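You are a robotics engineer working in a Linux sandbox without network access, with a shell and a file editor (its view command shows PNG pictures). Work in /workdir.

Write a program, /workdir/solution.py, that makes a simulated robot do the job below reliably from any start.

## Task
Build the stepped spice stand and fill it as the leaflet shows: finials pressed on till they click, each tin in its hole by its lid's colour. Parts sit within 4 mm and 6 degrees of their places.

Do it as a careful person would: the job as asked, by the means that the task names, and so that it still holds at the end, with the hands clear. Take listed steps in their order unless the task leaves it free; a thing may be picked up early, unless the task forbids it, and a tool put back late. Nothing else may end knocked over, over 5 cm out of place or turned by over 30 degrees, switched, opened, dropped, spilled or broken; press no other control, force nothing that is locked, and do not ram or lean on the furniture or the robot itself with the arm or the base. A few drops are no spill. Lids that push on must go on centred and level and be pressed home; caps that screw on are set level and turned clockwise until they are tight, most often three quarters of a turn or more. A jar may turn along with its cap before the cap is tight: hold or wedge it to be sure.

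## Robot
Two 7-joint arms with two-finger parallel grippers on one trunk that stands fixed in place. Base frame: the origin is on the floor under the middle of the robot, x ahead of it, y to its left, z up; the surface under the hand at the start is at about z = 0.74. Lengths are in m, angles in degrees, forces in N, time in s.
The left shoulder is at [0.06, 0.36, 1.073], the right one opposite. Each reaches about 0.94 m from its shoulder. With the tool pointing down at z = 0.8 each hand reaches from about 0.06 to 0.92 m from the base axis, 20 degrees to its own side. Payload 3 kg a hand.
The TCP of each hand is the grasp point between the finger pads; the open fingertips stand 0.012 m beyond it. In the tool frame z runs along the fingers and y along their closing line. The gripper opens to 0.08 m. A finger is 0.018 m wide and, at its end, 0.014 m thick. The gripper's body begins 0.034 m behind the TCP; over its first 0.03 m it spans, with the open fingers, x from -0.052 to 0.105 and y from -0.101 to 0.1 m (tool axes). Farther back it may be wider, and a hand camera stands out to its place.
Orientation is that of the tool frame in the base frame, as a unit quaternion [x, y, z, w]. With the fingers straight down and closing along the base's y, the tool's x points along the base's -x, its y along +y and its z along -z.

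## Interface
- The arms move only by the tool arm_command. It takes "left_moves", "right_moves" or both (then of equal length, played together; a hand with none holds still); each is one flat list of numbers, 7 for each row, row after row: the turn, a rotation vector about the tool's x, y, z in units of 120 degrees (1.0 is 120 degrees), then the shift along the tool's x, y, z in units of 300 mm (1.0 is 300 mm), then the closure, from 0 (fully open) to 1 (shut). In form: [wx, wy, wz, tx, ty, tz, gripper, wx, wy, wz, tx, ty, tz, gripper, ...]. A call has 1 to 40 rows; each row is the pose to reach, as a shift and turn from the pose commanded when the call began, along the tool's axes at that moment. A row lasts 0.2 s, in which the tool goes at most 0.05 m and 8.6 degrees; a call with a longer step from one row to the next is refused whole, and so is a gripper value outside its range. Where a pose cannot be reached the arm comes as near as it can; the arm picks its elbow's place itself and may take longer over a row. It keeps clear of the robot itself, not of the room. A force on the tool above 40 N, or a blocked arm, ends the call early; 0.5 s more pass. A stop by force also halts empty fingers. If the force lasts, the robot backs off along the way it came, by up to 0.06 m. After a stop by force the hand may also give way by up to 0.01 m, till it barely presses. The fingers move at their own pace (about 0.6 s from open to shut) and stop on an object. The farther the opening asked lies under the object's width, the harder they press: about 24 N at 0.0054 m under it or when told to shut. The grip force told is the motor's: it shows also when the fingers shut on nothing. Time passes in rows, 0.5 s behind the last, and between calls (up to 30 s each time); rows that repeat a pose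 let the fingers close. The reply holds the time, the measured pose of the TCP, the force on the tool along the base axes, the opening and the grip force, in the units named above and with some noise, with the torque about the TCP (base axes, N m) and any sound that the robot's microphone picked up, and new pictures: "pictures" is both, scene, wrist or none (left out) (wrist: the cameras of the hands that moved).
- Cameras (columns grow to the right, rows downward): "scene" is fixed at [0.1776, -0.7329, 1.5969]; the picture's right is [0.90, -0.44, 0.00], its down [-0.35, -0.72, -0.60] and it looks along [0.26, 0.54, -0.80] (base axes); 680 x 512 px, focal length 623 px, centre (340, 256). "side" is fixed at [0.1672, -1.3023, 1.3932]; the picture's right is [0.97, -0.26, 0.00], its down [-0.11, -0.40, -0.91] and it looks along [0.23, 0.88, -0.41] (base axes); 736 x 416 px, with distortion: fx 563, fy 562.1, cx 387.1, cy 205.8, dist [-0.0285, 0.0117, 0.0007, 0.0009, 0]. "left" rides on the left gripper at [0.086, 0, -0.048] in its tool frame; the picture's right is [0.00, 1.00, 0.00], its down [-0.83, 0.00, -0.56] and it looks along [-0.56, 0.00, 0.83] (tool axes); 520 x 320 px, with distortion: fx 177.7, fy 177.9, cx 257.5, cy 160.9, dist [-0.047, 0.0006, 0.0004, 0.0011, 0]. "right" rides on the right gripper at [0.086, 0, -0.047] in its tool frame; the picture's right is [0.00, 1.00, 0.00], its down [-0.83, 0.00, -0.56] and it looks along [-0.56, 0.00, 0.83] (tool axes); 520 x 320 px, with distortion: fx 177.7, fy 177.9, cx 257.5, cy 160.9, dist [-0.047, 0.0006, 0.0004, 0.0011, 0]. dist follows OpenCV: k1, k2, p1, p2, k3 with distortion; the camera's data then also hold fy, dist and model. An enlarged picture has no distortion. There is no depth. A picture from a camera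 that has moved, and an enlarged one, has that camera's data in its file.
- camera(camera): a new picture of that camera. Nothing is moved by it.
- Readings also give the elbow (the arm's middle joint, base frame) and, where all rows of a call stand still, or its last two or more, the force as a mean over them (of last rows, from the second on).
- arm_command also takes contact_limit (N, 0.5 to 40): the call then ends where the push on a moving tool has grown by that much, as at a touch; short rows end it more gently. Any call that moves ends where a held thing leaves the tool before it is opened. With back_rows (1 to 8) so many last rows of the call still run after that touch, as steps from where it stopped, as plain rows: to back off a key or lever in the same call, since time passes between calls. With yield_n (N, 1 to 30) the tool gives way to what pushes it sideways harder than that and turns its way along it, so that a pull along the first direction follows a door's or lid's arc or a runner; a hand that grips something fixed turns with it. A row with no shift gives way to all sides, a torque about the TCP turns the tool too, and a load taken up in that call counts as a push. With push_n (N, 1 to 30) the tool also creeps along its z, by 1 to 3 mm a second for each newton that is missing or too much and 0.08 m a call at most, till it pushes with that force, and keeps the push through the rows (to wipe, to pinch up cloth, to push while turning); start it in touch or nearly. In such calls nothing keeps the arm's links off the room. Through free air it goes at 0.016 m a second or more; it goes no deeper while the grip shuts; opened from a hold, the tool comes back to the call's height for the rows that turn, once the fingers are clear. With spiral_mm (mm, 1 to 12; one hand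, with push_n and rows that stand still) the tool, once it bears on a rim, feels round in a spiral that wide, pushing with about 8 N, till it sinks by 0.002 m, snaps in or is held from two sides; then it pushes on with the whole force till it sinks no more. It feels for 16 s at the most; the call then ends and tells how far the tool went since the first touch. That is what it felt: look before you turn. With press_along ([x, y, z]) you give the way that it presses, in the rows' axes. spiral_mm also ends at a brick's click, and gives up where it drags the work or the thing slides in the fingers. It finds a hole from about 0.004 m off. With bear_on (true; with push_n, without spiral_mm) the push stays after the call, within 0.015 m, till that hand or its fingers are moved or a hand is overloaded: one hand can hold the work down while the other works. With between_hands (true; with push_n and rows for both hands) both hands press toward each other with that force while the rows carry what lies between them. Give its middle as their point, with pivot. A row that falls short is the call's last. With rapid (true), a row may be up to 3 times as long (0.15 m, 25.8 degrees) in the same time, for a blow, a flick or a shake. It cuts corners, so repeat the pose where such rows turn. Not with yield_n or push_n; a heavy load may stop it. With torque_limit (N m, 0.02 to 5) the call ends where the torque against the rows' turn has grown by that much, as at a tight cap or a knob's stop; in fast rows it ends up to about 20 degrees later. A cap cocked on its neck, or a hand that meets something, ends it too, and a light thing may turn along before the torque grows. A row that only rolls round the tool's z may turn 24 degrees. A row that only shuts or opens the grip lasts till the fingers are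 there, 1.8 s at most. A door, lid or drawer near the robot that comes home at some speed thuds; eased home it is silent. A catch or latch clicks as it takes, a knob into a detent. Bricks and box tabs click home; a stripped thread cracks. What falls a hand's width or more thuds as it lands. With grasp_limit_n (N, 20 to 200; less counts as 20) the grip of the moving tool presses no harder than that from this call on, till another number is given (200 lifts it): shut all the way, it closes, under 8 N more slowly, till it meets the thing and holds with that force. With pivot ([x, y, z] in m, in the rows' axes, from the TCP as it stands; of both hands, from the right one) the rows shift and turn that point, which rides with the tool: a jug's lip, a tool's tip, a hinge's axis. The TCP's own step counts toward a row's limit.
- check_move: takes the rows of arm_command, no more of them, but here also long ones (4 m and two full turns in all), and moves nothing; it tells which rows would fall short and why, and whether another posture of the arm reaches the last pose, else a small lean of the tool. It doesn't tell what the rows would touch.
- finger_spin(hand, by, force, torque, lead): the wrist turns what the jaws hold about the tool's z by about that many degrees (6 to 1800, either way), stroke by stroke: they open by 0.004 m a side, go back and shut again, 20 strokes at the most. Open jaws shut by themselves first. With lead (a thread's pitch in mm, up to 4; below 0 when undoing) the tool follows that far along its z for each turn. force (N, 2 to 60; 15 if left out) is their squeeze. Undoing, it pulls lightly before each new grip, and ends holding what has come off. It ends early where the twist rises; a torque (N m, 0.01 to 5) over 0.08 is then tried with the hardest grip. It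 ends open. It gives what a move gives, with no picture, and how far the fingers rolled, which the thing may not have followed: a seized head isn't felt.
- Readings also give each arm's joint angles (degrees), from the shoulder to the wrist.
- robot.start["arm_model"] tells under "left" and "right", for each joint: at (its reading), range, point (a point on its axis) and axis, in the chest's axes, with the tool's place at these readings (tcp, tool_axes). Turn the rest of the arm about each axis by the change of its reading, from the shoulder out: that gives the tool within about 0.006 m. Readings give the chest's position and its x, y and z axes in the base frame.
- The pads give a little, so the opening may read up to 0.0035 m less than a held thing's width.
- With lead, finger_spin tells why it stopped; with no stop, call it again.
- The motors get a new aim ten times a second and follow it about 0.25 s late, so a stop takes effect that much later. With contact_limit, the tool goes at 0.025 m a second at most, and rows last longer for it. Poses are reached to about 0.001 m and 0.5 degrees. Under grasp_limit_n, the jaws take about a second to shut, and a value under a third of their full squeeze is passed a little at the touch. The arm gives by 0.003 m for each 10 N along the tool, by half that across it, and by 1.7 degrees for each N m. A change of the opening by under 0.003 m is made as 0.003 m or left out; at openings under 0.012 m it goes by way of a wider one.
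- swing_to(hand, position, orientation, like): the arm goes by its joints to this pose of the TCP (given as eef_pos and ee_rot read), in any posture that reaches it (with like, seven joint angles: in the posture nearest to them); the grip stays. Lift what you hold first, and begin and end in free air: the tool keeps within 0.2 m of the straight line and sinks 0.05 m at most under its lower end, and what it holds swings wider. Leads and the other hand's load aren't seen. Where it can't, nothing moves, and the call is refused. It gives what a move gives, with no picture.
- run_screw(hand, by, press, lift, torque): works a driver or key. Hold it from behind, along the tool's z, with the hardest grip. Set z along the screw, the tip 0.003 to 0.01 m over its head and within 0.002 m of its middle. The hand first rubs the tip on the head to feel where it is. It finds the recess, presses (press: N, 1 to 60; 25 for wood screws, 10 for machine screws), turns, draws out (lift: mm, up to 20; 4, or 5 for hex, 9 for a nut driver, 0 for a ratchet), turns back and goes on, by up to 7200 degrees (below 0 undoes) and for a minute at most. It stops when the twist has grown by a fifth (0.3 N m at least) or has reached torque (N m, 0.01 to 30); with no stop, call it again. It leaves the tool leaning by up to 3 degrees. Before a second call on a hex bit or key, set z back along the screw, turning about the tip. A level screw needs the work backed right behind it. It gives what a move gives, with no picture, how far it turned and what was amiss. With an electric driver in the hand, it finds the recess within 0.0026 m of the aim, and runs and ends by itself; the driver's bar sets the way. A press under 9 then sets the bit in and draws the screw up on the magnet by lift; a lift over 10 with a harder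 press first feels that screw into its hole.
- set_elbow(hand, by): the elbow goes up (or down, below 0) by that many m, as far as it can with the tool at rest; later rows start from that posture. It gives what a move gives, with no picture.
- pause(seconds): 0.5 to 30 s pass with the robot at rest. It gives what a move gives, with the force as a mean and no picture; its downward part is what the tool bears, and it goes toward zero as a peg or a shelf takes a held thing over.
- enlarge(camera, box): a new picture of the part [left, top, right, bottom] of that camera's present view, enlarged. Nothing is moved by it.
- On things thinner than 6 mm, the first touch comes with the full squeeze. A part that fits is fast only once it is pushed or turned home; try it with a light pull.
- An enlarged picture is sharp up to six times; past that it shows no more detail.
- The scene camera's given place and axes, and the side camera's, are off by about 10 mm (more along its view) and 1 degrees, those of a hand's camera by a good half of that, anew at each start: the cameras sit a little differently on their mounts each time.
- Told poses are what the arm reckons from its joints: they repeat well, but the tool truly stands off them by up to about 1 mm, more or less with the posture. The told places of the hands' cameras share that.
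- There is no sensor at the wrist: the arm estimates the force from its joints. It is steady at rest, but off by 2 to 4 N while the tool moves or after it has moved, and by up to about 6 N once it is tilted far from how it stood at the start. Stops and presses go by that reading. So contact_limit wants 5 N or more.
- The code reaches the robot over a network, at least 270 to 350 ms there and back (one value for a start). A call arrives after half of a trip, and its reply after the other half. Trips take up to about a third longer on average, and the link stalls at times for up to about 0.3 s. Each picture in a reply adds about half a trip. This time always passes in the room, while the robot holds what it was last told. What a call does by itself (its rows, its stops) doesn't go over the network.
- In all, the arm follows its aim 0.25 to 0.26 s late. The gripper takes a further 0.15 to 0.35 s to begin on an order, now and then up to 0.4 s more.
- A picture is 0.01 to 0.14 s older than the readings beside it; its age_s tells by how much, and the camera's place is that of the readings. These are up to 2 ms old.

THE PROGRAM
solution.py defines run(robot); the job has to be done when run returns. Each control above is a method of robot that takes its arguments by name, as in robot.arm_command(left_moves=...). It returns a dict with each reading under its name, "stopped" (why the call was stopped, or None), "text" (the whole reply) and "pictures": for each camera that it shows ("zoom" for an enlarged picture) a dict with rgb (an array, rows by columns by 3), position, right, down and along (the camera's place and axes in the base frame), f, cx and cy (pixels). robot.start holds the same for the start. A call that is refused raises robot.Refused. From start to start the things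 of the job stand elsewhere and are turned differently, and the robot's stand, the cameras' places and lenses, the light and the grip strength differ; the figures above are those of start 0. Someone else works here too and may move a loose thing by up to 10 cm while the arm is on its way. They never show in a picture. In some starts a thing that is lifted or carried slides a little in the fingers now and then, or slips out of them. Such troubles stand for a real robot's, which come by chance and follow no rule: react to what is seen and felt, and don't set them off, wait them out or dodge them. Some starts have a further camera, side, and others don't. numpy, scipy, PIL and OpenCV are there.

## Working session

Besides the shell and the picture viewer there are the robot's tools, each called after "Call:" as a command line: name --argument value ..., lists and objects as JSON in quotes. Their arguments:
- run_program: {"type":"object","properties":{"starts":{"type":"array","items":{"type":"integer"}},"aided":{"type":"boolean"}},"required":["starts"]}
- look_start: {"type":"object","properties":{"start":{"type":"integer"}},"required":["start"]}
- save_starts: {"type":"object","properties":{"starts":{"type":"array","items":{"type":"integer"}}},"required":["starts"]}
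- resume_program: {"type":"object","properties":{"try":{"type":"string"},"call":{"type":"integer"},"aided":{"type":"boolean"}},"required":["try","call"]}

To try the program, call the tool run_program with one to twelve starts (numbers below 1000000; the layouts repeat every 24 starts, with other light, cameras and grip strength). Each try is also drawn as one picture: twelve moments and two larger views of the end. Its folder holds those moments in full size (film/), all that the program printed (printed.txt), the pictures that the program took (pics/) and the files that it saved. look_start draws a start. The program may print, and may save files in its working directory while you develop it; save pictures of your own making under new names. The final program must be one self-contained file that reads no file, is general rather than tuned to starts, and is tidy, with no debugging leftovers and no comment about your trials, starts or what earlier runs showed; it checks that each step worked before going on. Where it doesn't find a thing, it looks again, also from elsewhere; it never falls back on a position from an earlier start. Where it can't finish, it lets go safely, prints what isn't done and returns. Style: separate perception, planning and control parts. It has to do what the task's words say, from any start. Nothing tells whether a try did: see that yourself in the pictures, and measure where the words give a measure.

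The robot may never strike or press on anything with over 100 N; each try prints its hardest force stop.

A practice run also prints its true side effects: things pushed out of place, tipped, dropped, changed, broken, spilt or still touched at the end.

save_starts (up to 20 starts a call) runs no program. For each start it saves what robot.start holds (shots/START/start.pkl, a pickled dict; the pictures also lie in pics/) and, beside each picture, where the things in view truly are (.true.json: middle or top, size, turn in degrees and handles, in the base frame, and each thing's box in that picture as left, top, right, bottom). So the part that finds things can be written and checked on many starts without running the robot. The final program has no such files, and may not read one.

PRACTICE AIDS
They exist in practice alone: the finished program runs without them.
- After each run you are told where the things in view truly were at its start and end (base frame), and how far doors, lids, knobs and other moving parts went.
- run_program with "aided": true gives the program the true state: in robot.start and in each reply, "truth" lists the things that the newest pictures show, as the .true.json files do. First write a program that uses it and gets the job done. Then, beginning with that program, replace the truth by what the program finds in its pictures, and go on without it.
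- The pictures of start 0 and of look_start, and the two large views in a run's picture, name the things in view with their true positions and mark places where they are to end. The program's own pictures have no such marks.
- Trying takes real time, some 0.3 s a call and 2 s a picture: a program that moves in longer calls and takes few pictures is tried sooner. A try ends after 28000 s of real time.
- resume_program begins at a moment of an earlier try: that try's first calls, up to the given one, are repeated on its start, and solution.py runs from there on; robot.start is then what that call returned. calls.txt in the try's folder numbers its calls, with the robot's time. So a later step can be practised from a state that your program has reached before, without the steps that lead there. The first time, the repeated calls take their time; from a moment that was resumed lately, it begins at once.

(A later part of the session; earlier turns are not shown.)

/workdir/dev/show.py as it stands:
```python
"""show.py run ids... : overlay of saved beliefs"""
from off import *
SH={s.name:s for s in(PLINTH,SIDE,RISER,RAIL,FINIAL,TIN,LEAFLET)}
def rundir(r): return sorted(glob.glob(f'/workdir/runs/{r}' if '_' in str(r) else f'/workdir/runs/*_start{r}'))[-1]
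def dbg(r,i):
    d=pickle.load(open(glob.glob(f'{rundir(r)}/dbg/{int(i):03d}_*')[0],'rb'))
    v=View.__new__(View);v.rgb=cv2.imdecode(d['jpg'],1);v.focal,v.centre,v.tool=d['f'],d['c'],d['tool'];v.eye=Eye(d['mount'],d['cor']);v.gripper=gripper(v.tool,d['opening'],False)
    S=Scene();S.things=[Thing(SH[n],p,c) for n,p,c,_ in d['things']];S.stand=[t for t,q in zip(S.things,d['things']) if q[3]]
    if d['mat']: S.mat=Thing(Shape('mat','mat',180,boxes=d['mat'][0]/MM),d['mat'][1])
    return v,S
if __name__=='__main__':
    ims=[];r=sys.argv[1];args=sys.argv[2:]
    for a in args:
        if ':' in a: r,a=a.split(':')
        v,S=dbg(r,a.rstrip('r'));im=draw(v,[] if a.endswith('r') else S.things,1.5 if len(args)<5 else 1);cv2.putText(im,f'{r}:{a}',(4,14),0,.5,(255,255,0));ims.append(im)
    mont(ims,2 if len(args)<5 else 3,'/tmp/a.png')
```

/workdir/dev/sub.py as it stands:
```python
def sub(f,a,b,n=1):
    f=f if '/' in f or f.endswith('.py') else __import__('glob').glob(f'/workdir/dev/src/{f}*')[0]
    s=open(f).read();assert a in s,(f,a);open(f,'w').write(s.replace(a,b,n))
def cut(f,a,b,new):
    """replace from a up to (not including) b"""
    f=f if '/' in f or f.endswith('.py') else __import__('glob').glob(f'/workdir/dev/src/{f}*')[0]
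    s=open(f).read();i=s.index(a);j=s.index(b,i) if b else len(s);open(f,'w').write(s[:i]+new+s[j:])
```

```bash
cd /workdir
cat > dev/tr <<'E'
#!/bin/sh
# tr START [from-regex] [n]: trace lines (all lines from regex on, else only the summary lines)
case $1 in *_*) d=/workdir/runs/$1;; *) d=$(ls -d /workdir/runs/*_start$1 | tail -1);; esac
if [ -n "$2" ]; then awk "/$2/{p=1} p" $d/trace.txt | head -${3:-30}; else grep -v '    arm ' $d/trace.txt; fi | sed -E 's/  +/ /g; s/\[ /[/g; s/ \]/]/g' | cut -c1-${W:-230}
E
chmod +x dev/tr; dev/tr 4 | cut -d' ' -f3- | head -120
```

```text
c3 ['stopped', 'text', '1.38 times; it has an f, cx and cy of its own', 'pictures']
c5 ['stopped', 'text', '1.70 times; it has an f, cx and cy of its own', 'pictures']
c38 SURVEY {} [3.66 -2.94 1.95 0.11 -0.6 -0.06] [0.47 -0.93 8.64 -0.09 -0.83 -0.59] cpu 25
c38 TAKE stepped side left 2.7 [12. 0. 66.] at [444.83 -225.19 800.21] lean 0 0 0
c42 TOOK stepped side moved [-0.85 -0.45 -0.37 0.09 -0.08 0.3] cr 0.79 #20
c44 sight left side slid [0.24 0.54 0. -0.04 0.08 -0.04] stand [-0.06 0.16 0.39 0.02] goal [-0.1 0.17 0.35 0.02] off [-0.05 0.76 36.54 -0.1 -0.05 -0.04] cr 0.76 0.88 #21
c46 sight left side slid [-0.09 0.02 0.06 0.05 0.04 -0.21] stand [0.25 -0.07 -0.03 0.01] goal [0.23 -0.07 -0.03 0.01] off [0.21 -0.53 17. -0.15 -0.01 0.18] cr 0.76 0.87 #22
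c47 INSERTED left side [0.31 -0.21 -0.1 -0.2 -0.11 0.07]
c50 SEATED left side True [0.8 -0.06 -0.16 0.04 -0.13 0.24] 0.66 #23 cpu 25
c50 TAKE stepped side left 1.8 [12. 0. 66.] at [443.9 -176.1 799.21] lean 0 0 0
c54 TOOK stepped side moved [-0.24 0.57 0.43 0.19 -0.09 -0.08] cr 0.83 #24
c56 sight right side slid [0.32 0.62 -0.99 -0.03 0.12 -0.15] stand [0.08 0.05 -0.06 -0.03] goal [0.01 0.05 -0.06 -0.03] off [-0.14 0.55 37.38 -0. 0.23 0.1] cr 0.73 0.87 #25
c58 sight right side slid [-0.2 -0.02 0.89 0.02 0.21 -0.09] stand [-0.1 -0.03 0.04 -0.01] goal [-0.12 -0.03 0.06 -0.01] off [0.17 0.5 15.26 -0.02 0.46 0.19] cr 0.71 0.82 #26
c59 INSERTED right side [0.25 0.2 -1.06 0.4 -0. 0.23]
c62 SEATED right side True [0.14 0.13 -0.14 0.09 -0.14 0.17] 0.74 #27 cpu 26
c62 TAKE riser block right 2.5 [0. 0. 23.] at [497.66 -378.19 768.52] lean 8 92 90
c68 TOOK riser block moved [-4.17 -0.09 -0.2 -0.02 6.87 -0.07] cr 0.99 #28
c71 sight riser slid [0.94 0.93 0. 0.05 -0.25 0.] stand [0. 0. 0. 0.] goal [0. 0. 0. 0.] off [-0.83 -0.23 88.99 0.15 0.07 0.09] cr 0.93 0.0 #30
c74 sight riser slid [0. 0.03 -0.02 0.05 0.04 0.05] stand [-1.7 -0.89 -0.01 -0.01] goal [-1.7 -0.9 -0.01 -0.01] off [1.19 1.81 18.44 0.12 0.03 0.05] cr 0.81 0.9 #32
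c75 INSERTED riser [-0.52 -0.04 -0.64 0.17 0.11 0.09]
c79 SEATED riser True [0.62 0.35 0.5 -0.36 -0.1 0.33] 0.87 #34 cpu 26
c79 TAKE holed rail right 1.4 [0. 0. 14.2] at [702.22 0.22 756.65] lean 0 10 -180
c84 TOOK holed rail moved [-2.1 0.64 -0.21 -0.01 0.53 -0.04] cr 0.99 #36
c88 sight front rail slid [-0.1 0.75 1.13 -0.31 -0.07 -0.34] stand [0.51 -0.04 0.07 0.11] goal [0.58 -0.12 0.04 0.11] off [-2.27 0.18 42.95 -0.35 0.15 -0.11] cr 0.93 0.81 #38
c91 sight front rail slid [0.19 0.02 -0.01 0.01 -0.17 0.06] stand [-0.08 0.21 -0.2 -0.02] goal [-0.04 0.19 -0.2 -0.03] off [-1.63 1.22 23.63 -0.23 -0.23 -0.16] cr 0.96 0.8 #40
c92 INSERTED front rail [0.23 0.19 0.04 -0.04 0.13 0.08]
c96 SEATED front rail True [-0.95 0.6 0.18 0.07 -0.13 -0.11] 0.93 #42 cpu 27
c96 TAKE holed rail right 1.6 [0. 0. 14.2] at [585.76 25.37 756.59] lean 0 -180 0
c101 TOOK holed rail moved [-2.06 -0.16 -0.23 0.13 -0.29 0.01] cr 0.94 #44
c105 sight back rail slid [1.58 0.87 0.8 -0.11 -0.56 0.] stand [0.08 0.42 0.04 -0.01] goal [0.12 0.45 0.02 0.07] off [-1.97 0.57 42.19 0.22 -0.67 0.23] cr 0.89 0.88 #46
c108 sight back rail slid [0.06 -0.04 0.03 -0.01 0.11 0.] stand [-0.02 -0.36 0.08 0.02] goal [-0.04 -0.33 0.08 0.02] off [0.2 0.33 23.15 0.04 0.13 -0.15] cr 0.86 0.9 #48
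c109 INSERTED back rail [0.08 0.24 -0.18 -0.26 0.09 -0.07]
c113 SEATED back rail True [0.16 0.54 0.22 -0.01 0.22 -0.06] 0.96 #50 cpu 28
c113 TAKE finial right 1.9 [0. 0. 15.] at [572.64 -242.41 764.61] lean 0 60 135
c117 TOOK finial moved [-0.51 0.15 -0.32 0.05 -0.02 0.03] cr 0.88 #52
c119 sight front left finial slid [-2.63 0.52 -1.04 0.07 -0.64 0.] stand [-0.21 -0.41 0.06 0.17] goal [-0.77 -0.52 0.05 0.17] off [-2.09 3.71 35.72 0.52 0.03 0.] cr 0.82 0.85 #53
c121 sight front left finial slid [-0.01 0.12 0.03 0.17 -0.05 -0.] stand [-0.15 -0.14 -0.02 -0.] goal [-0.25 -0.11 -0.03 -0.] off [-0.65 1.55 14.78 0.41 -0.25 -0.] cr 0.77 0.83 #54
c122 INSERTED front left finial [-0.32 1.44 -1.69 0.21 0.01 -0.]
c125 SEATED front left finial True [0.18 -0.47 0.08 0. 0.02 0.] 0.97 #55 cpu 29
c125 TAKE finial right 1.7 [0. 0. 15.] at [553.08 -199.01 764.83] lean 0 75 45
c129 TOOK finial moved [-2.03 0.16 -0.34 0.07 -0.01 0.04] cr 0.93 #56
c131 sight front right finial slid [-1.87 0.61 2.62 0.06 -1.69 -0.] stand [0.16 1.22 -0.21 -0.09] goal [-0.44 1.58 -0.14 -0.09] off [1.48 1.01 32.03 1.05 -1.38 -0.] cr 0.75 0.84 #57
c133 sight front right finial slid [0.85 0.11 -0.15 0.01 -1.24 -0.] stand [0.49 -0.01 0.32 -0.07] goal [0.47 0.27 0.38 -0.07] off [-0.24 -0.28 14.34 0.78 -0.82 -0.] cr 0.65 0.85 #58
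c134 INSERTED front right finial [0.38 0.56 -1.65 0.37 -0.19 -0.]
c137 SEATED front right finial True [-0.65 -0.29 -0.11 -0. -0.07 0.] 0.68 #59 cpu 30
c137 TAKE finial right 1.9 [0. 0. 15.] at [672.78 -232.26 764.72] lean 0 60 105
c141 TOOK finial moved [-1.55 -0.5 -0.18 0.05 0.01 0.02] cr 0.87 #60
c143 sight back left finial slid [-1.22 0.65 2.43 0. -2.4 -0.] stand [-1.25 -1.07 -0.06 0.06] goal [-1.31 -1.15 -0.02 0.06] off [-0.01 4.51 31.8 2.58 0.39 0.] cr 0.69 0.84 #61
c145 sight back left finial slid [0.04 0.12 -0.02 0.04 0.15 -0.] stand [0.05 0.07 -0.08 -0.03] goal [0.15 -0.03 -0.04 -0.03] off [-0.33 1.65 14.58 -0.21 -0.16 0.] cr 0.57 0.85 #62
c146 INSERTED back left finial [-0.02 1.5 -1.61 0.27 -0.38 0.]
c149 SEATED back left finial True [0.17 -0.61 0.01 -0.02 -0.07 -0.] 0.91 #63 cpu 30
c149 TAKE finial right 1.9 [0. 0. 15.] at [697.25 -196.16 764.72] lean 0 60 75
c153 TOOK finial moved [-2.11 0.66 -0.48 0.04 0.01 0.01] cr 0.84 #64
c155 sight back right finial slid [-1.67 0.55 1.64 0.02 -2.49 -0.] stand [-0.15 1.25 -0.31 -0.11] goal [-0.71 1.14 -0.3 -0.11] off [0.61 2.6 33.37 2.23 -0.5 -0.] cr 0.67 0.91 #65
c157 sight back right finial slid [-0.56 0.01 0.33 0.17 -0.28 0.01] stand [0.3 -0.12 -0.02 0.01] goal [0.15 -0.19 -0.02 0.01] off [-0.09 2.08 13.89 0.07 -0.33 -0.] cr 0.7 0.92 #66
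c158 INSERTED back right finial [0.8 1.32 -3.27 0.21 -0.26 -0.]
c161 SEATED back right finial True [0.06 1.1 0.09 0.1 -0.2 -0.] 0.95 #67 cpu 31
c161 TAKE green tin left 1.5 [0. 0. 68.] at [602.37 238.73 792.83] lean 0 -45 -75
c166 TOOK green tin moved [0.07 -0.31 -1.2 0.04 0.27 0.15] cr 0.78 [-0.54 -0.58 4.14] #68
c168 sight green tin slid [0.08 0.5 -0.44 0.88 0.4 -0.] stand [2.07 -0.9 0.26 0.13] goal [1.82 -1.3 0.3 0.13] off [-2.53 1.69 64.41 0.27 0.74 -0.] cr 0.83 0.91 #69
c170 sight green tin slid [0.01 0.08 -0.03 0.15 -0.01 -0.] stand [-0.29 -0.25 0.18 0.01] goal [-0.23 -0.34 0.17 0.01] off [0.17 -0.68 43.87 -0.06 0.15 -0.] cr 0.79 0.88 #70
c171 INSERTED green tin [0.25 -0.55 0.64 -0.12 0.11 0.]
c174 SEATED green tin True [-0.11 -0.31 -0.21 0.64 0.15 0.] 0.88 #71 cpu 32
c174 TAKE brown tin left 0.4 [0. 0. 68.] at [465.58 304.66 792.69] lean 0 -45 -75
c178 TOOK brown tin moved [0.31 -0.13 -0.71 -0.02 0.16 0.14] cr 0.81 [0.25 -0.28 4.18] #72
c180 sight brown tin slid [-0.29 0.56 -0.38 0.19 -0.01 0.] stand [-0.1 0.19 0.14 0.06] goal [-0.13 0.26 0.09 0.06] off [0.46 -0.7 64.05 0.19 0.16 0.] cr 0.84 0.93 #73
c182 sight brown tin slid [0.04 -0.02 0.04 -0.04 0.13 0.] stand [-0.27 -0.38 -0.22 -0.01] goal [-0.25 -0.21 -0.26 -0.01] off [-0.21 0.02 43.89 0.37 0.14 0.] cr 0.81 0.91 #74
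c183 INSERTED brown tin [0.43 -0.26 0.43 -0.15 -0.03 0.]
c186 SEATED brown tin True [-0.28 0.31 -0.14 0.67 0.25 0.] 0.89 #75 cpu 33
c186 TAKE red tin left 0.4 [0. 0. 68.] at [533.91 305.16 792.85] lean 0 -45 -75
c190 TOOK red tin moved [-0.22 -0.17 -0.95 -0.07 0.25 0.09] cr 0.85 [0.9 -0.09 4.25] #76
c192 sight red tin slid [-0.17 0.56 -0.1 0.11 0.05 0.] stand [-0.1 0.3 -0.13 0.02] goal [-0.03 -0. -0.14 0.02] off [0.99 -0.62 64.04 0.01 0.05 0.] cr 0.87 0.89 #77
c194 sight red tin slid [0.08 -0.05 -0.06 -0.02 -0.09 0.] stand [0.28 0.13 -0.03 0.01] goal [0.33 0.11 -0.04 0.01] off [-0.05 -0.09 44.04 -0.02 -0.02 0.] cr 0.79 0.91 #78
c195 INSERTED red tin [0.47 -0.74 0.39 -0.09 -0.04 0.]
c198 SEATED red tin True [-0.16 1.35 -0.16 0.55 0.16 -0.] 0.88 #79 cpu 34
c198 TAKE teal tin left 0.6 [0. 0. 68.] at [670.4 239.22 792.59] lean 0 -45 -90
c202 TOOK teal tin moved [-0.37 -0.39 -0.5 0.09 0.24 0.02] cr 0.83 [-0.8 -0.03 4.4] #80
c204 sight teal tin slid [0.03 0.57 0.11 0.16 0.26 -0.] stand [-0.04 0.43 -0.06 0.33] goal [0.37 0.46 -0.02 0.33] off [0.37 -1.15 63.59 0.23 0.33 0.] cr 0.82 0.87 #81
c206 sight teal tin slid [0.08 0.01 -0.06 0.1 0.08 -0.] stand [-0.01 -0.24 -0.03 -0.11] goal [-0.15 -0.22 0.01 -0.11] off [-0.02 0.16 44.35 0.22 0.05 0.] cr 0.83 0.88 #82
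c207 INSERTED teal tin [0.6 -0.38 0.14 0.08 0.02 0.]
c210 SEATED teal tin True [0.53 0.57 -0.14 0.77 -0.04 -0.] 0.89 #83 cpu 35
c210 TAKE blue tin left 0.3 [0. 0. 68.] at [386.29 323.17 792.48] lean 0 -60 -90
c214 TOOK blue tin moved [0.45 -0.44 -0.5 0.08 -0.06 -0.06] cr 0.88 [-0.31 0.57 4.42] #84
c216 sight blue tin slid [0.28 0.58 -0.45 0.54 -0.02 -0.] stand [-0.29 0.3 0.23 0.13] goal [0.04 0.22 0.31 0.13] off [-0.26 -0.73 63.89 0.2 0.36 -0.] cr 0.86 0.85 #85
c218 sight blue tin slid [-0.11 0.05 0.09 -0.01 0.1 0.] stand [0.03 0.33 -0.36 0.04] goal [0.05 0.25 -0.32 0.04] off [-0.4 -0.41 44.32 0.13 -0.11 -0.] cr 0.84 0.86 #86
c219 INSERTED blue tin [0.11 -0.5 -0.13 0.05 -0.05 -0.]
c222 SEATED blue tin True [0.08 1.25 -0.53 0.77 0. -0.] 0.89 #87 cpu 36
c222 TAKE orange tin left 1.9 [0. 0. 77.] at [534.28 238.12 792.53] lean 0 -60 -44
c226 TOOK orange tin moved [-0.11 -0.37 -0.55 -0.01 0.2 0.2] cr 0.86 [0.52 -0.61 4.54] #88
c228 sight orange tin slid [0.7 0.63 -0.65 0.25 0.22 -0.] stand [0.41 -0.62 0.29 -0.25] goal [0.82 -0.79 0.56 -0.25] off [-1.32 0.69 63.64 -0.2 0.31 -0.] cr 0.75 0.68 #89
c230 sight orange tin slid [-0.04 0.08 0.07 0.19 -0.01 0.] stand [-0.11 0.17 0.44 0.05] goal [-0.02 0.18 0.61 0.05] off [-0.61 -1.22 43.71 -0.44 0.49 0.] cr 0.78 0.65 #90
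c231 INSERTED orange tin [0.27 -0.74 0.45 -0.07 0.27 0.]
c234 SEATED orange tin True [0.01 -0.75 -0.17 -0.17 0.27 -0.] 0.77 #91 cpu 38
c234 TAKE yellow tin left 3.5 [0. 0. 77.] at [702.95 321.6 792.51] lean 0 -45 -45
c238 TOOK yellow tin moved [-0.25 -0.53 -0.5 -0.01 0.17 -0.02] cr 0.88 [0.12 -1.13 4.63] #92
c240 sight yellow tin slid [-0.44 0.48 -0.12 -0.06 0.75 0.] stand [-0.17 0.01 -0.25 -0.07] goal [-0.18 -0.07 -0.25 -0.07] off [-1.06 0.77 64.82 0.22 0.24 0.] cr 0.8 0.66 #93
c242 sight yellow tin slid [0.03 0.19 -0.06 0.2 -0.11 -0.] stand [0.3 -0.03 0.02 -0.] goal [0.4 -0.02 0.02 -0.] off [-1.37 -0.81 44.33 -0.56 0.16 0.] cr 0.75 0.65 #94
c243 INSERTED yellow tin [-0.03 -0.19 8.59 -0.17 -0.02 0.]
c246 SEATED yellow tin True [0.18 0.05 -0.27 0.35 0.1 0.] 0.81 #95 cpu 40
c246 TAKE black tin left 3.4 [0. 0. 77.] at [380.83 266.33 792.48] lean 0 -60 -135
c250 TOOK black tin moved [0.13 -0.55 -0.59 -0.04 0.2 0.23] cr 0.83 [-0.06 -0.01 3.77] #96
c252 sight black tin slid [-0.08 0.59 0.48 0.45 -0.3 -0.] stand [-0.18 0.1 -0.35 0.12] goal [0.24 -0.31 -0.36 0.12] off [-0.75 0.43 64.05 0.23 0.42 -0.] cr 0.79 0.82 #97
c254 sight black tin slid [0.14 0.01 -0.11 0.06 -0.12 0.] stand [0.11 0.1 0.09 0.02] goal [0.23 0.11 0.09 0.02] off [-1.23 0.73 44.24 -0.01 0.14 -0.] cr 0.75 0.81 #98
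c255 INSERTED black tin [-0.47 -0.33 8.72 -0.09 0.19 -0.]
c258 SEATED black tin True [-0.08 0.6 -0.47 0.44 -0.66 0.] 0.75 #99 cpu 43
c258 TAKE white tin left 3.7 [0. 0. 77.] at [601.72 305.72 792.14] lean 0 -45 -45
c262 TOOK white tin moved [-0.08 -0.37 -0.19 -0.03 0.03 -0.] cr 0.83 [-0.05 -0.02 5.07] #100
c264 sight white tin slid [0.13 0.46 0.13 0.34 0.15 -0.] stand [0.44 0.41 0.4 -0.15] goal [0.12 0.24 0.45 -0.15] off [-0.82 -0.49 63.74 -0.17 0.63 0.] cr 0.62 0.7 #101
c266 sight white tin slid [0.13 -0.07 -0.18 -0.09 -0.01 0.] stand [0.07 -0.01 -0.32 -0.07] goal [-0.16 -0.01 -0.27 -0.07] off [-0.25 -0.01 44.54 0.15 -0.16 0.] cr 0.63 0.7 #102
c267 INSERTED white tin [0.24 0.23 8.2 0.09 -0.19 0.]
c270 SEATED white tin True [-0.21 0.65 -0.31 0.7 0.2 0.] 0.75 #103 cpu 45
c270 TAKE purple tin left 3.4 [0. 0. 77.] at [466.07 237.79 792.53] lean 0 -75 -135
c274 TOOK purple tin moved [-0.14 -0.71 -0.48 -0.17 0.11 0.12] cr 0.79 [0.36 0.5 4.23] #104
c276 sight purple tin slid [-0.41 0.53 0.51 -0.25 0.21 0.] stand [-0.51 0.13 -0.46 0.24] goal [0.05 -0.3 -0.47 0.24] off [-0.56 -0.23 64.07 0.09 -0.06 -0.] cr 0.86 0.79 #105
c278 sight purple tin slid [0.05 -0.02 -0.07 0.06 -0.02 0.] stand [-0.07 0.01 0.07 0.] goal [0.07 0.03 0.07 0.] off [-0.65 0.07 44.15 0.14 0.02 -0.] cr 0.82 0.79 #106
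c279 INSERTED purple tin [-0.14 -0.06 5.74 0.03 0.09 -0.]
c282 SEATED purple tin True [-0.12 0.89 -0.54 0.52 -0.53 0.] 0.45 #107 cpu 48
c283 END 19
```

View /workdir/runs/011_start4/film.png

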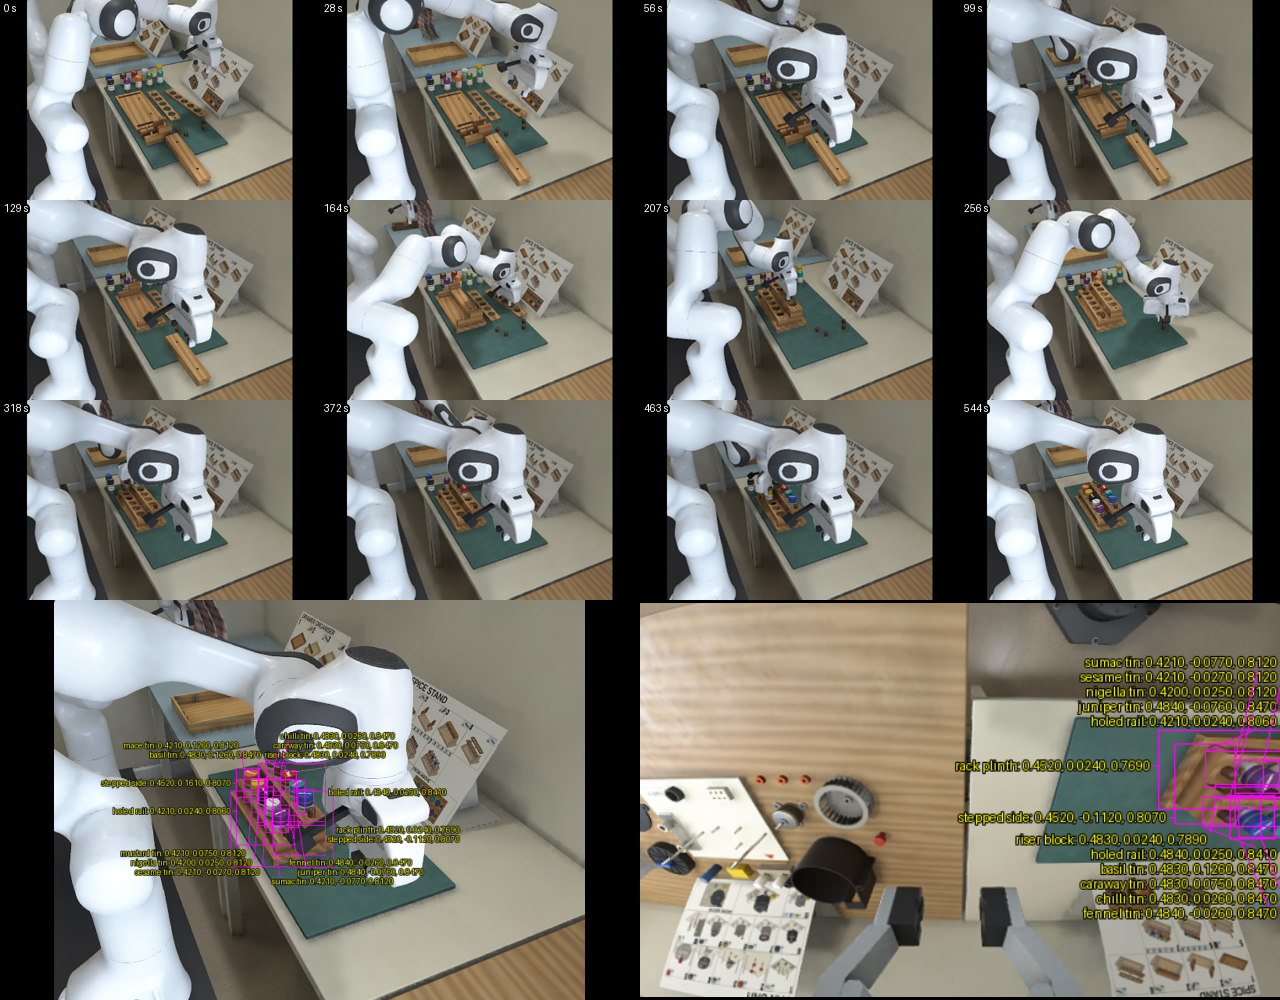

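```bash
cd /workdir && dev/tr 0 "TAKE yellow" 22 | cut -d' ' -f3-; echo; dev/tr 5 | grep -A12 "back left finial" | head -8| cut -d' ' -f3-; dev/tr 5 "Traceback" 30 | tail -12; echo; dev/tr 1 "TAKE teal" 12; dev/tr 4 "sight front left finial" 9; for s in 0 1 5; do dev/tr $s | grep -E "FELT|TROUBLE"; done
```

```text
c235 TAKE yellow tin left 3.7 [0. 0. 77.] at [652.8 238.63 789.78] lean 0 -60 -137
c236 arm l 12 [-123.1 315.3 34.] -> [652.4 238.9 860.3] F [-0.5, 2.6, -0.7] w 0.0483 0.0
c238 arm l 8 [-0.2 -1.1 32.4] {'contact_limit': 10} -> [651.9 237.8 827.9] F [-0.5, 1.0, 3.2] w 0.0483 0.1
c239 arm l 2 [0. 0. 0.] -> [651.8 238. 827.9] F [-0.7, 1.1, 3.2] w 0.0352 24.1
c239 TOOK yellow tin moved [-0.96 -0.6 0.77 0.06 0.08 0.03] cr 0.9 [0.17 -1.05 4.56] #92
c240 arm l 19 [-82.4 -362.4 -85.1] -> [379.4 -15.2 912.5] F [0.0, 2.9, 1.6] w 0.0352 23.8
c241 sight yellow tin slid [-0.3 0.11 0.06 0.26 0.14 -0.] stand [-0.47 -0.08 -0.05 -0.06] goal [-0.17 0.04 0.03 -0.06] off [0.17 0.08 63.7 0.31 0.25 -0.] cr 0.75 0.79 #93
c242 arm l 3 [0.1 -0.3 20.] -> [379.3 -14.8 891.7] F [-0.2, 1.9, 3.0] w 0.0352 23.4
c243 sight yellow tin slid [-0.06 0.12 0.04 0.23 -0.04 -0.] stand [-0.25 -0.21 0.05 -0.] goal [-0.05 -0.2 0.07 -0.] off [0.31 0.08 42.95 0.2 0.02 -0.] cr 0.71 0.79 #94
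c244 arm l 14 [-0.2 -0.2 31.8] {'contact_limit': 8} -> [379.8 -14.4 860.8] F [-0.3, 2.6, 2.0] w 0.0352 23.8
c244 INSERTED yellow tin [0.66 0.47 12.31 0.2 0.16 -0.]
c245 arm l 2 [0. 0. 0.] -> [379.8 -14.4 860.8] F [-0.3, 2.6, 2.5] w 0.0423 0.0
c246 arm l 4 [0.2 0.3 -38.1] -> [379.2 -14.4 898.5] F [0.1, 1.5, -0.3] w 0.0423 0.0
c247 SEATED yellow tin False [1.14 0.62 -0.98 0.43 -0.37 -0.] 0.37 #95 cpu 40
c247 TROUBLE bring the yellow tin doesn't sit in its place
c248 arm l 19 [-83.7 45.2 -161.7] -> [347.7 -104.4 1060.4] F [-0.4, 2.4, -0.6] w 0.0423 0.0
c250 arm l 5 [-114.1 90.1 -37.] -> [467.6 -13.8 1060.3] F [-1.4, 2.0, 1.1] w 0.0423 0.0
c252 arm l 5 [114.1 90. 37.1] -> [347. 75.7 1060.3] F [-0.6, 1.9, -2.2] w 0.0423 0.2
c253 INSPECT [0.38 -0.01] gone [] new [] missing {} #97
c253 TROUBLE bring no way to take the yellow tin
c254 arm l 5 [-0.3 -179.5 -0.1] -> [347.1 -103.9 1059.9] F [1.3, 4.1, -0.9] w 0.0423 0.1
c256 arm l 5 [-114.3 90. -37.1] -> [468.2 -13.7 1060.1] F [-2.5, 3.4, 0.2] w 0.0423 0.0

c145 sight back left finial slid [-2.32 -0.02 2.2 0.11 -1.88 0.] stand [-1.02 -0.9 -0.15 -0.49] goal [0.14 -1.08 -0.15 -0.49] off [-0.56 3.05 32.13 2.09 -0.23 -0.] cr 0.66 0.76 #61
c147 sight back left finial slid [-0.42 0.11 0.18 0. 0.98 -0.] stand [-0.26 0.06 -0.17 -0.12] goal [0.02 0.13 -0.16 -0.12] off [0.2 -0.75 14.14 -0.94 -0.44 -0.] cr 0.69 0.75 #62
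c148 INSERTED back left finial [0.1 0.53 -2.43 -0.06 -0.26 -0.]
c151 SEATED back left finial False [0.08 0.08 -0.15 -0.02 0.05 0.] 0.02 #63 cpu 30
c151 TROUBLE bring the back left finial doesn't sit in its place
c158 Traceback (most recent call last):
"solution.py", line 1575, in run
j.run()
 ~~~~~~~~~~~~~~~~~^^^^^^^^^^^^
 File "solution.py", line 1315, in find_missing
 self.scene.find(shape, top)
 ~~~~~~~~~~~~~~~^^^^^^^^^^^^
 File "solution.py", line 816, in find
 if len(tried) < most and self.may_rest(thing, ground):
 ~~~~~~~~~~~~~^^^^^^^^^^^^^^^
 File "solution.py", line 778, in may_rest
 return any(abs(top_of(other) - ground) < MM and other.distance(foot)[0] < 12 * MM for other in self.stand)
 File "solution.py", line 778, in <genexpr>
 return any(abs(top_of(other) - ground) < MM and other.distance(foot)[0] < 12 * MM for other in self.stand)
 ~~~~~~^^^^^^^

 389.7 c199 TAKE teal tin left 0.7 [0. 0. 68.] at [702.22 150.32 792.91] lean 0 -60 -91
 394.1 c200 arm l 11 [203.9 214.8 58.] -> [702. 150.6 861.5] F [0.8, -1.2, 1.4] w 0.0485 0.2
 397.2 c202 arm l 9 [-0.6 -0.1 42.9] {'contact_limit': 10} -> [702.3 149.6 819.4] F [-1.6, -1.2, 0.4] w 0.0485 0.1
 398.9 c203 arm l 2 [0. 0. 0.] -> [702.3 149.6 819.1] F [-0.7, -2.0, 0.6] w 0.0355 22.1
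 398.9 c203 TOOK teal tin moved [-0.02 -0.32 -1.57 0.12 0.34 0.18] cr 0.77 [-0.57 -0.14 4.25] #80
 401.6 c204 arm l 17 [-107.4 -315.7 -119.1] -> [613.2 48. 968.4] F [1.1, -0.4, 0.9] w 0.0 17.2 heard: thud stopped in row 10 (left hand): the held thing left the tool; the commanded pose is now the measured one
 401.6 c204 TROUBLE insert the teal tin slipped out of the fingers
 404.7 c205 arm l 11 [-75.8 -57.7 -92.8] -> [579.9 -42. 1061.4] F [1.5, 0.0, -0.4] w 0.0 17.2
 407.2 c207 arm l 5 [-81. 107.5 -25.3] -> [664.6 65.9 1059.8] F [0.5, -1.2, -0.5] w 0.0 17.5
 409.5 c209 arm l 4 [80.2 72.3 25.2] -> [581.4 138.2 1060.1] F [1.3, -2.5, 1.0] w 0.0 17.3
 409.5 c210 Traceback (most recent call last):
 File "solution.py", line 1575, in run
 222.4 c119 sight front left finial slid [-2.63 0.52 -1.04 0.07 -0.64 0.] stand [-0.21 -0.41 0.06 0.17] goal [-0.77 -0.52 0.05 0.17] off [-2.09 3.71 35.72 0.52 0.03 0.] cr 0.82 0.85 #53
 224.3 c120 arm r 3 [2.3 0.5 21.] -> [421.1 159.7 838.9] F [-0.5, 0.5, 1.0] w 0.0181 25.8
 224.3 c121 sight front left finial slid [-0.01 0.12 0.03 0.17 -0.05 -0.] stand [-0.15 -0.14 -0.02 -0.] goal [-0.25 -0.11 -0.03 -0.] off [-0.65 1.55 14.78 0.41 -0.25 -0.] cr 0.77 0.83 #54
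 227.6 c122 arm r 10 [-0.5 0.1 22.6] {'contact_limit': 25} -> [420.4 161.5 822.9] F [-1.9, -0.6, 10.7] w 0.0181 26.1 heard: snap
 227.6 c122 INSERTED front left finial [-0.32 1.44 -1.69 0.21 0.01 -0.]
 229.6 c123 arm r 2 [0. 0. 0.] -> [420.6 161.4 823.] F [-0.1, 0.7, -1.0] w 0.0251 0.0
 231.4 c124 arm r 5 [0.6 0.1 -45.4] -> [420.4 160. 861.6] F [-0.9, -0.4, -2.5] w 0.0251 0.1
 231.4 c125 SEATED front left finial True [0.18 -0.47 0.08 0. 0.02 0.] 0.97 #55 cpu 29
 231.4 c125 TAKE finial right 1.7 [0. 0. 15.] at [553.08 -199.01 764.83] lean 0 75 45
 170.7 c76 FELT riser [1.23 0.06 13.53 0.11 -0.3 -0.09] -> [1.5 -2.34 -2.37 0.11 0.02 -0.82]
 496.7 c247 TROUBLE bring the yellow tin doesn't sit in its place
 507.1 c253 TROUBLE bring no way to take the yellow tin
 522.5 c259 TROUBLE bring no way to take the yellow tin
 538.8 c265 TROUBLE bring no way to take the yellow tin
 554.4 c271 TROUBLE bring no way to take the yellow tin
 570.0 c277 TROUBLE bring no way to take the yellow tin
 161.0 c76 FELT riser [-0.54 0.27 13.91 -0.19 -0.24 -0.] -> [-1.12 -2.37 -0.59 0.05 0. -0.08]
 401.6 c204 TROUBLE insert the teal tin slipped out of the fingers
 173.4 c76 FELT riser [0.11 0.57 13.18 0.1 0.01 -0.24] -> [0.48 1.17 -4.02 -0.06 0. -0.16]
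 287.4 c136 FELT front right finial [1.35 0.24 2.61 0.29 -0.13 0.] -> [3.6 2.26 -4.18 0.87 0.25 0.]
 313.6 c151 TROUBLE bring the back left finial doesn't sit in its place
```

```bash
cd /workdir/dev && python3 show.py 0 95 4:107 5:63 4:58 4:58r 4:62 4:56 4:30 4:32; cd ..; dev/tr 0 "TOOK riser" 14; dev/tr 5 "sight front right finial" 9
```

```text
 141.8 c68 TOOK riser block moved [0.14 0.78 -0.37 0.08 -0.54 -0.01] cr 0.99 #28
 146.3 c69 arm r 18 [-394.9 -122.9 -77.5] -> [437.6 -65.6 884.6] F [-0.7, -0.2, -1.2] w 0.0559 24.2
 146.3 c71 sight riser slid [1.69 0.2 -0.41 0.03 -0.11 -0.05] stand [0.05 -0. -0. -0.05] goal [0.05 -0.03 -0. -0.05] off [0.21 -0.35 90.44 -0.05 -0.42 -0.04] cr 0.85 1.0 #30
 149.3 c72 arm r 6 [-1.6 0.1 71.6] -> [438.7 -64. 812.3] F [0.1, 0.2, -2.4] w 0.0559 23.7
 149.3 c74 sight riser slid [-0.16 -0.07 0. 0.02 -0.13 -0.02] stand [0.18 0. -0. 0.05] goal [0.18 0.03 -0. 0.05] off [0.91 1.18 18.34 0.07 -0.45 -0.1] cr 0.91 0.98 #32
 152.2 c75 arm r 10 [0.2 0.2 22.3] {'contact_limit': 8} -> [438.9 -64.4 807.3] F [-0.4, 0.2, -2.5] w 0.0559 23.8 stopped in row 5 (right hand): the force on the tool changed by as much as was asked; the commanded pose now lies on 
 170.7 c76 arm r 3 [0. 0. 0.] {'push_n': 10, 'spiral_mm': 2.5} -> [439.3 -66.8 791.4] F [3.6, 0.4, 3.0] w 0.0559 24.4 the right tool went since the first touch: [0.0004, -0.0024, -0.0025]
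 170.7 c76 FELT riser [1.23 0.06 13.53 0.11 -0.3 -0.09] -> [1.5 -2.34 -2.37 0.11 0.02 -0.82]
 170.7 c76 INSERTED riser [1.5 -2.34 -2.37 0.11 0.02 -0.82]
 172.5 c77 arm r 2 [0. 0. 0.] -> [439.1 -66.9 791.4] F [-0.8, 0.5, -0.9] w 0.0619 0.0
 174.3 c78 arm r 5 [0.1 -0.1 -47.8] -> [436.7 -67.3 836.5] F [0.2, -0.1, -1.3] w 0.0619 0.1
 174.3 c80 SEATED riser True [-0.37 -1.04 -0.1 -0.02 0.2 -0.22] 0.91 #34 cpu 26
 174.3 c80 TAKE holed rail right 1.5 [0. 0. 14.2] at [643.39 -68.16 755.82] lean 0 -9 178
 179.9 c81 arm r 16 [-5.6 -206.5 41.6] -> [643.2 -67.6 795.4] F [0.3, 0.0, -1.1] w 0.078 0.1
 272.7 c132 sight front right finial slid [-1.94 0.39 1.74 -0.53 0.21 0.] stand [-0.35 0.6 0.5 -0.04] goal [-0.56 0.75 0.59 -0.04] off [2.07 0.42 31.01 0.44 0.39 0.] cr 0.48 0.76 #57
 274.9 c133 arm r 3 [1.9 0.6 17.6] -> [425.5 -223.2 841.3] F [0.3, -0.6, 1.1] w 0.0182 21.2
 274.9 c134 sight front right finial slid [-0.54 0.15 0.34 -0.22 -0.76 -0.01] stand [0.1 -0.23 -0.2 -0.05] goal [0.09 0.04 -0.18 -0.05] off [0.97 0.15 13.53 0.55 -0.46 0.] cr 0.6 0.76 #58
 278.5 c135 arm r 10 [0.6 0.1 22.3] {'contact_limit': 25} -> [426. -223.5 830.2] F [-1.0, -0.4, 2.6] w 0.0184 20.4 stopped in row 10 (right hand): the force on the tool changed by as much as was asked; the commanded pose now lies 
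 287.4 c136 arm r 3 [0. 0. 0.] {'push_n': 27, 'spiral_mm': 2.5} -> [428.4 -221.7 823.4] F [-1.2, -0.4, 2.4] w 0.0184 21.5 the right tool went since the first touch: [0.0026, 0.0023, -0.0066] stopped in row 3 (right hand): it sank 
 287.4 c136 FELT front right finial [1.35 0.24 2.61 0.29 -0.13 0.] -> [3.6 2.26 -4.18 0.87 0.25 0.]
 287.4 c136 INSERTED front right finial [3.6 2.26 -4.18 0.87 0.25 0.]
 289.1 c137 arm r 2 [0. 0. 0.] -> [428.5 -221.7 823.4] F [-1.0, -1.2, 0.6] w 0.0243 0.0
 290.8 c138 arm r 4 [0. 0.1 -42.6] -> [428.9 -222.1 865.3] F [-0.2, 0.3, -0.6] w 0.0243 0.1
```

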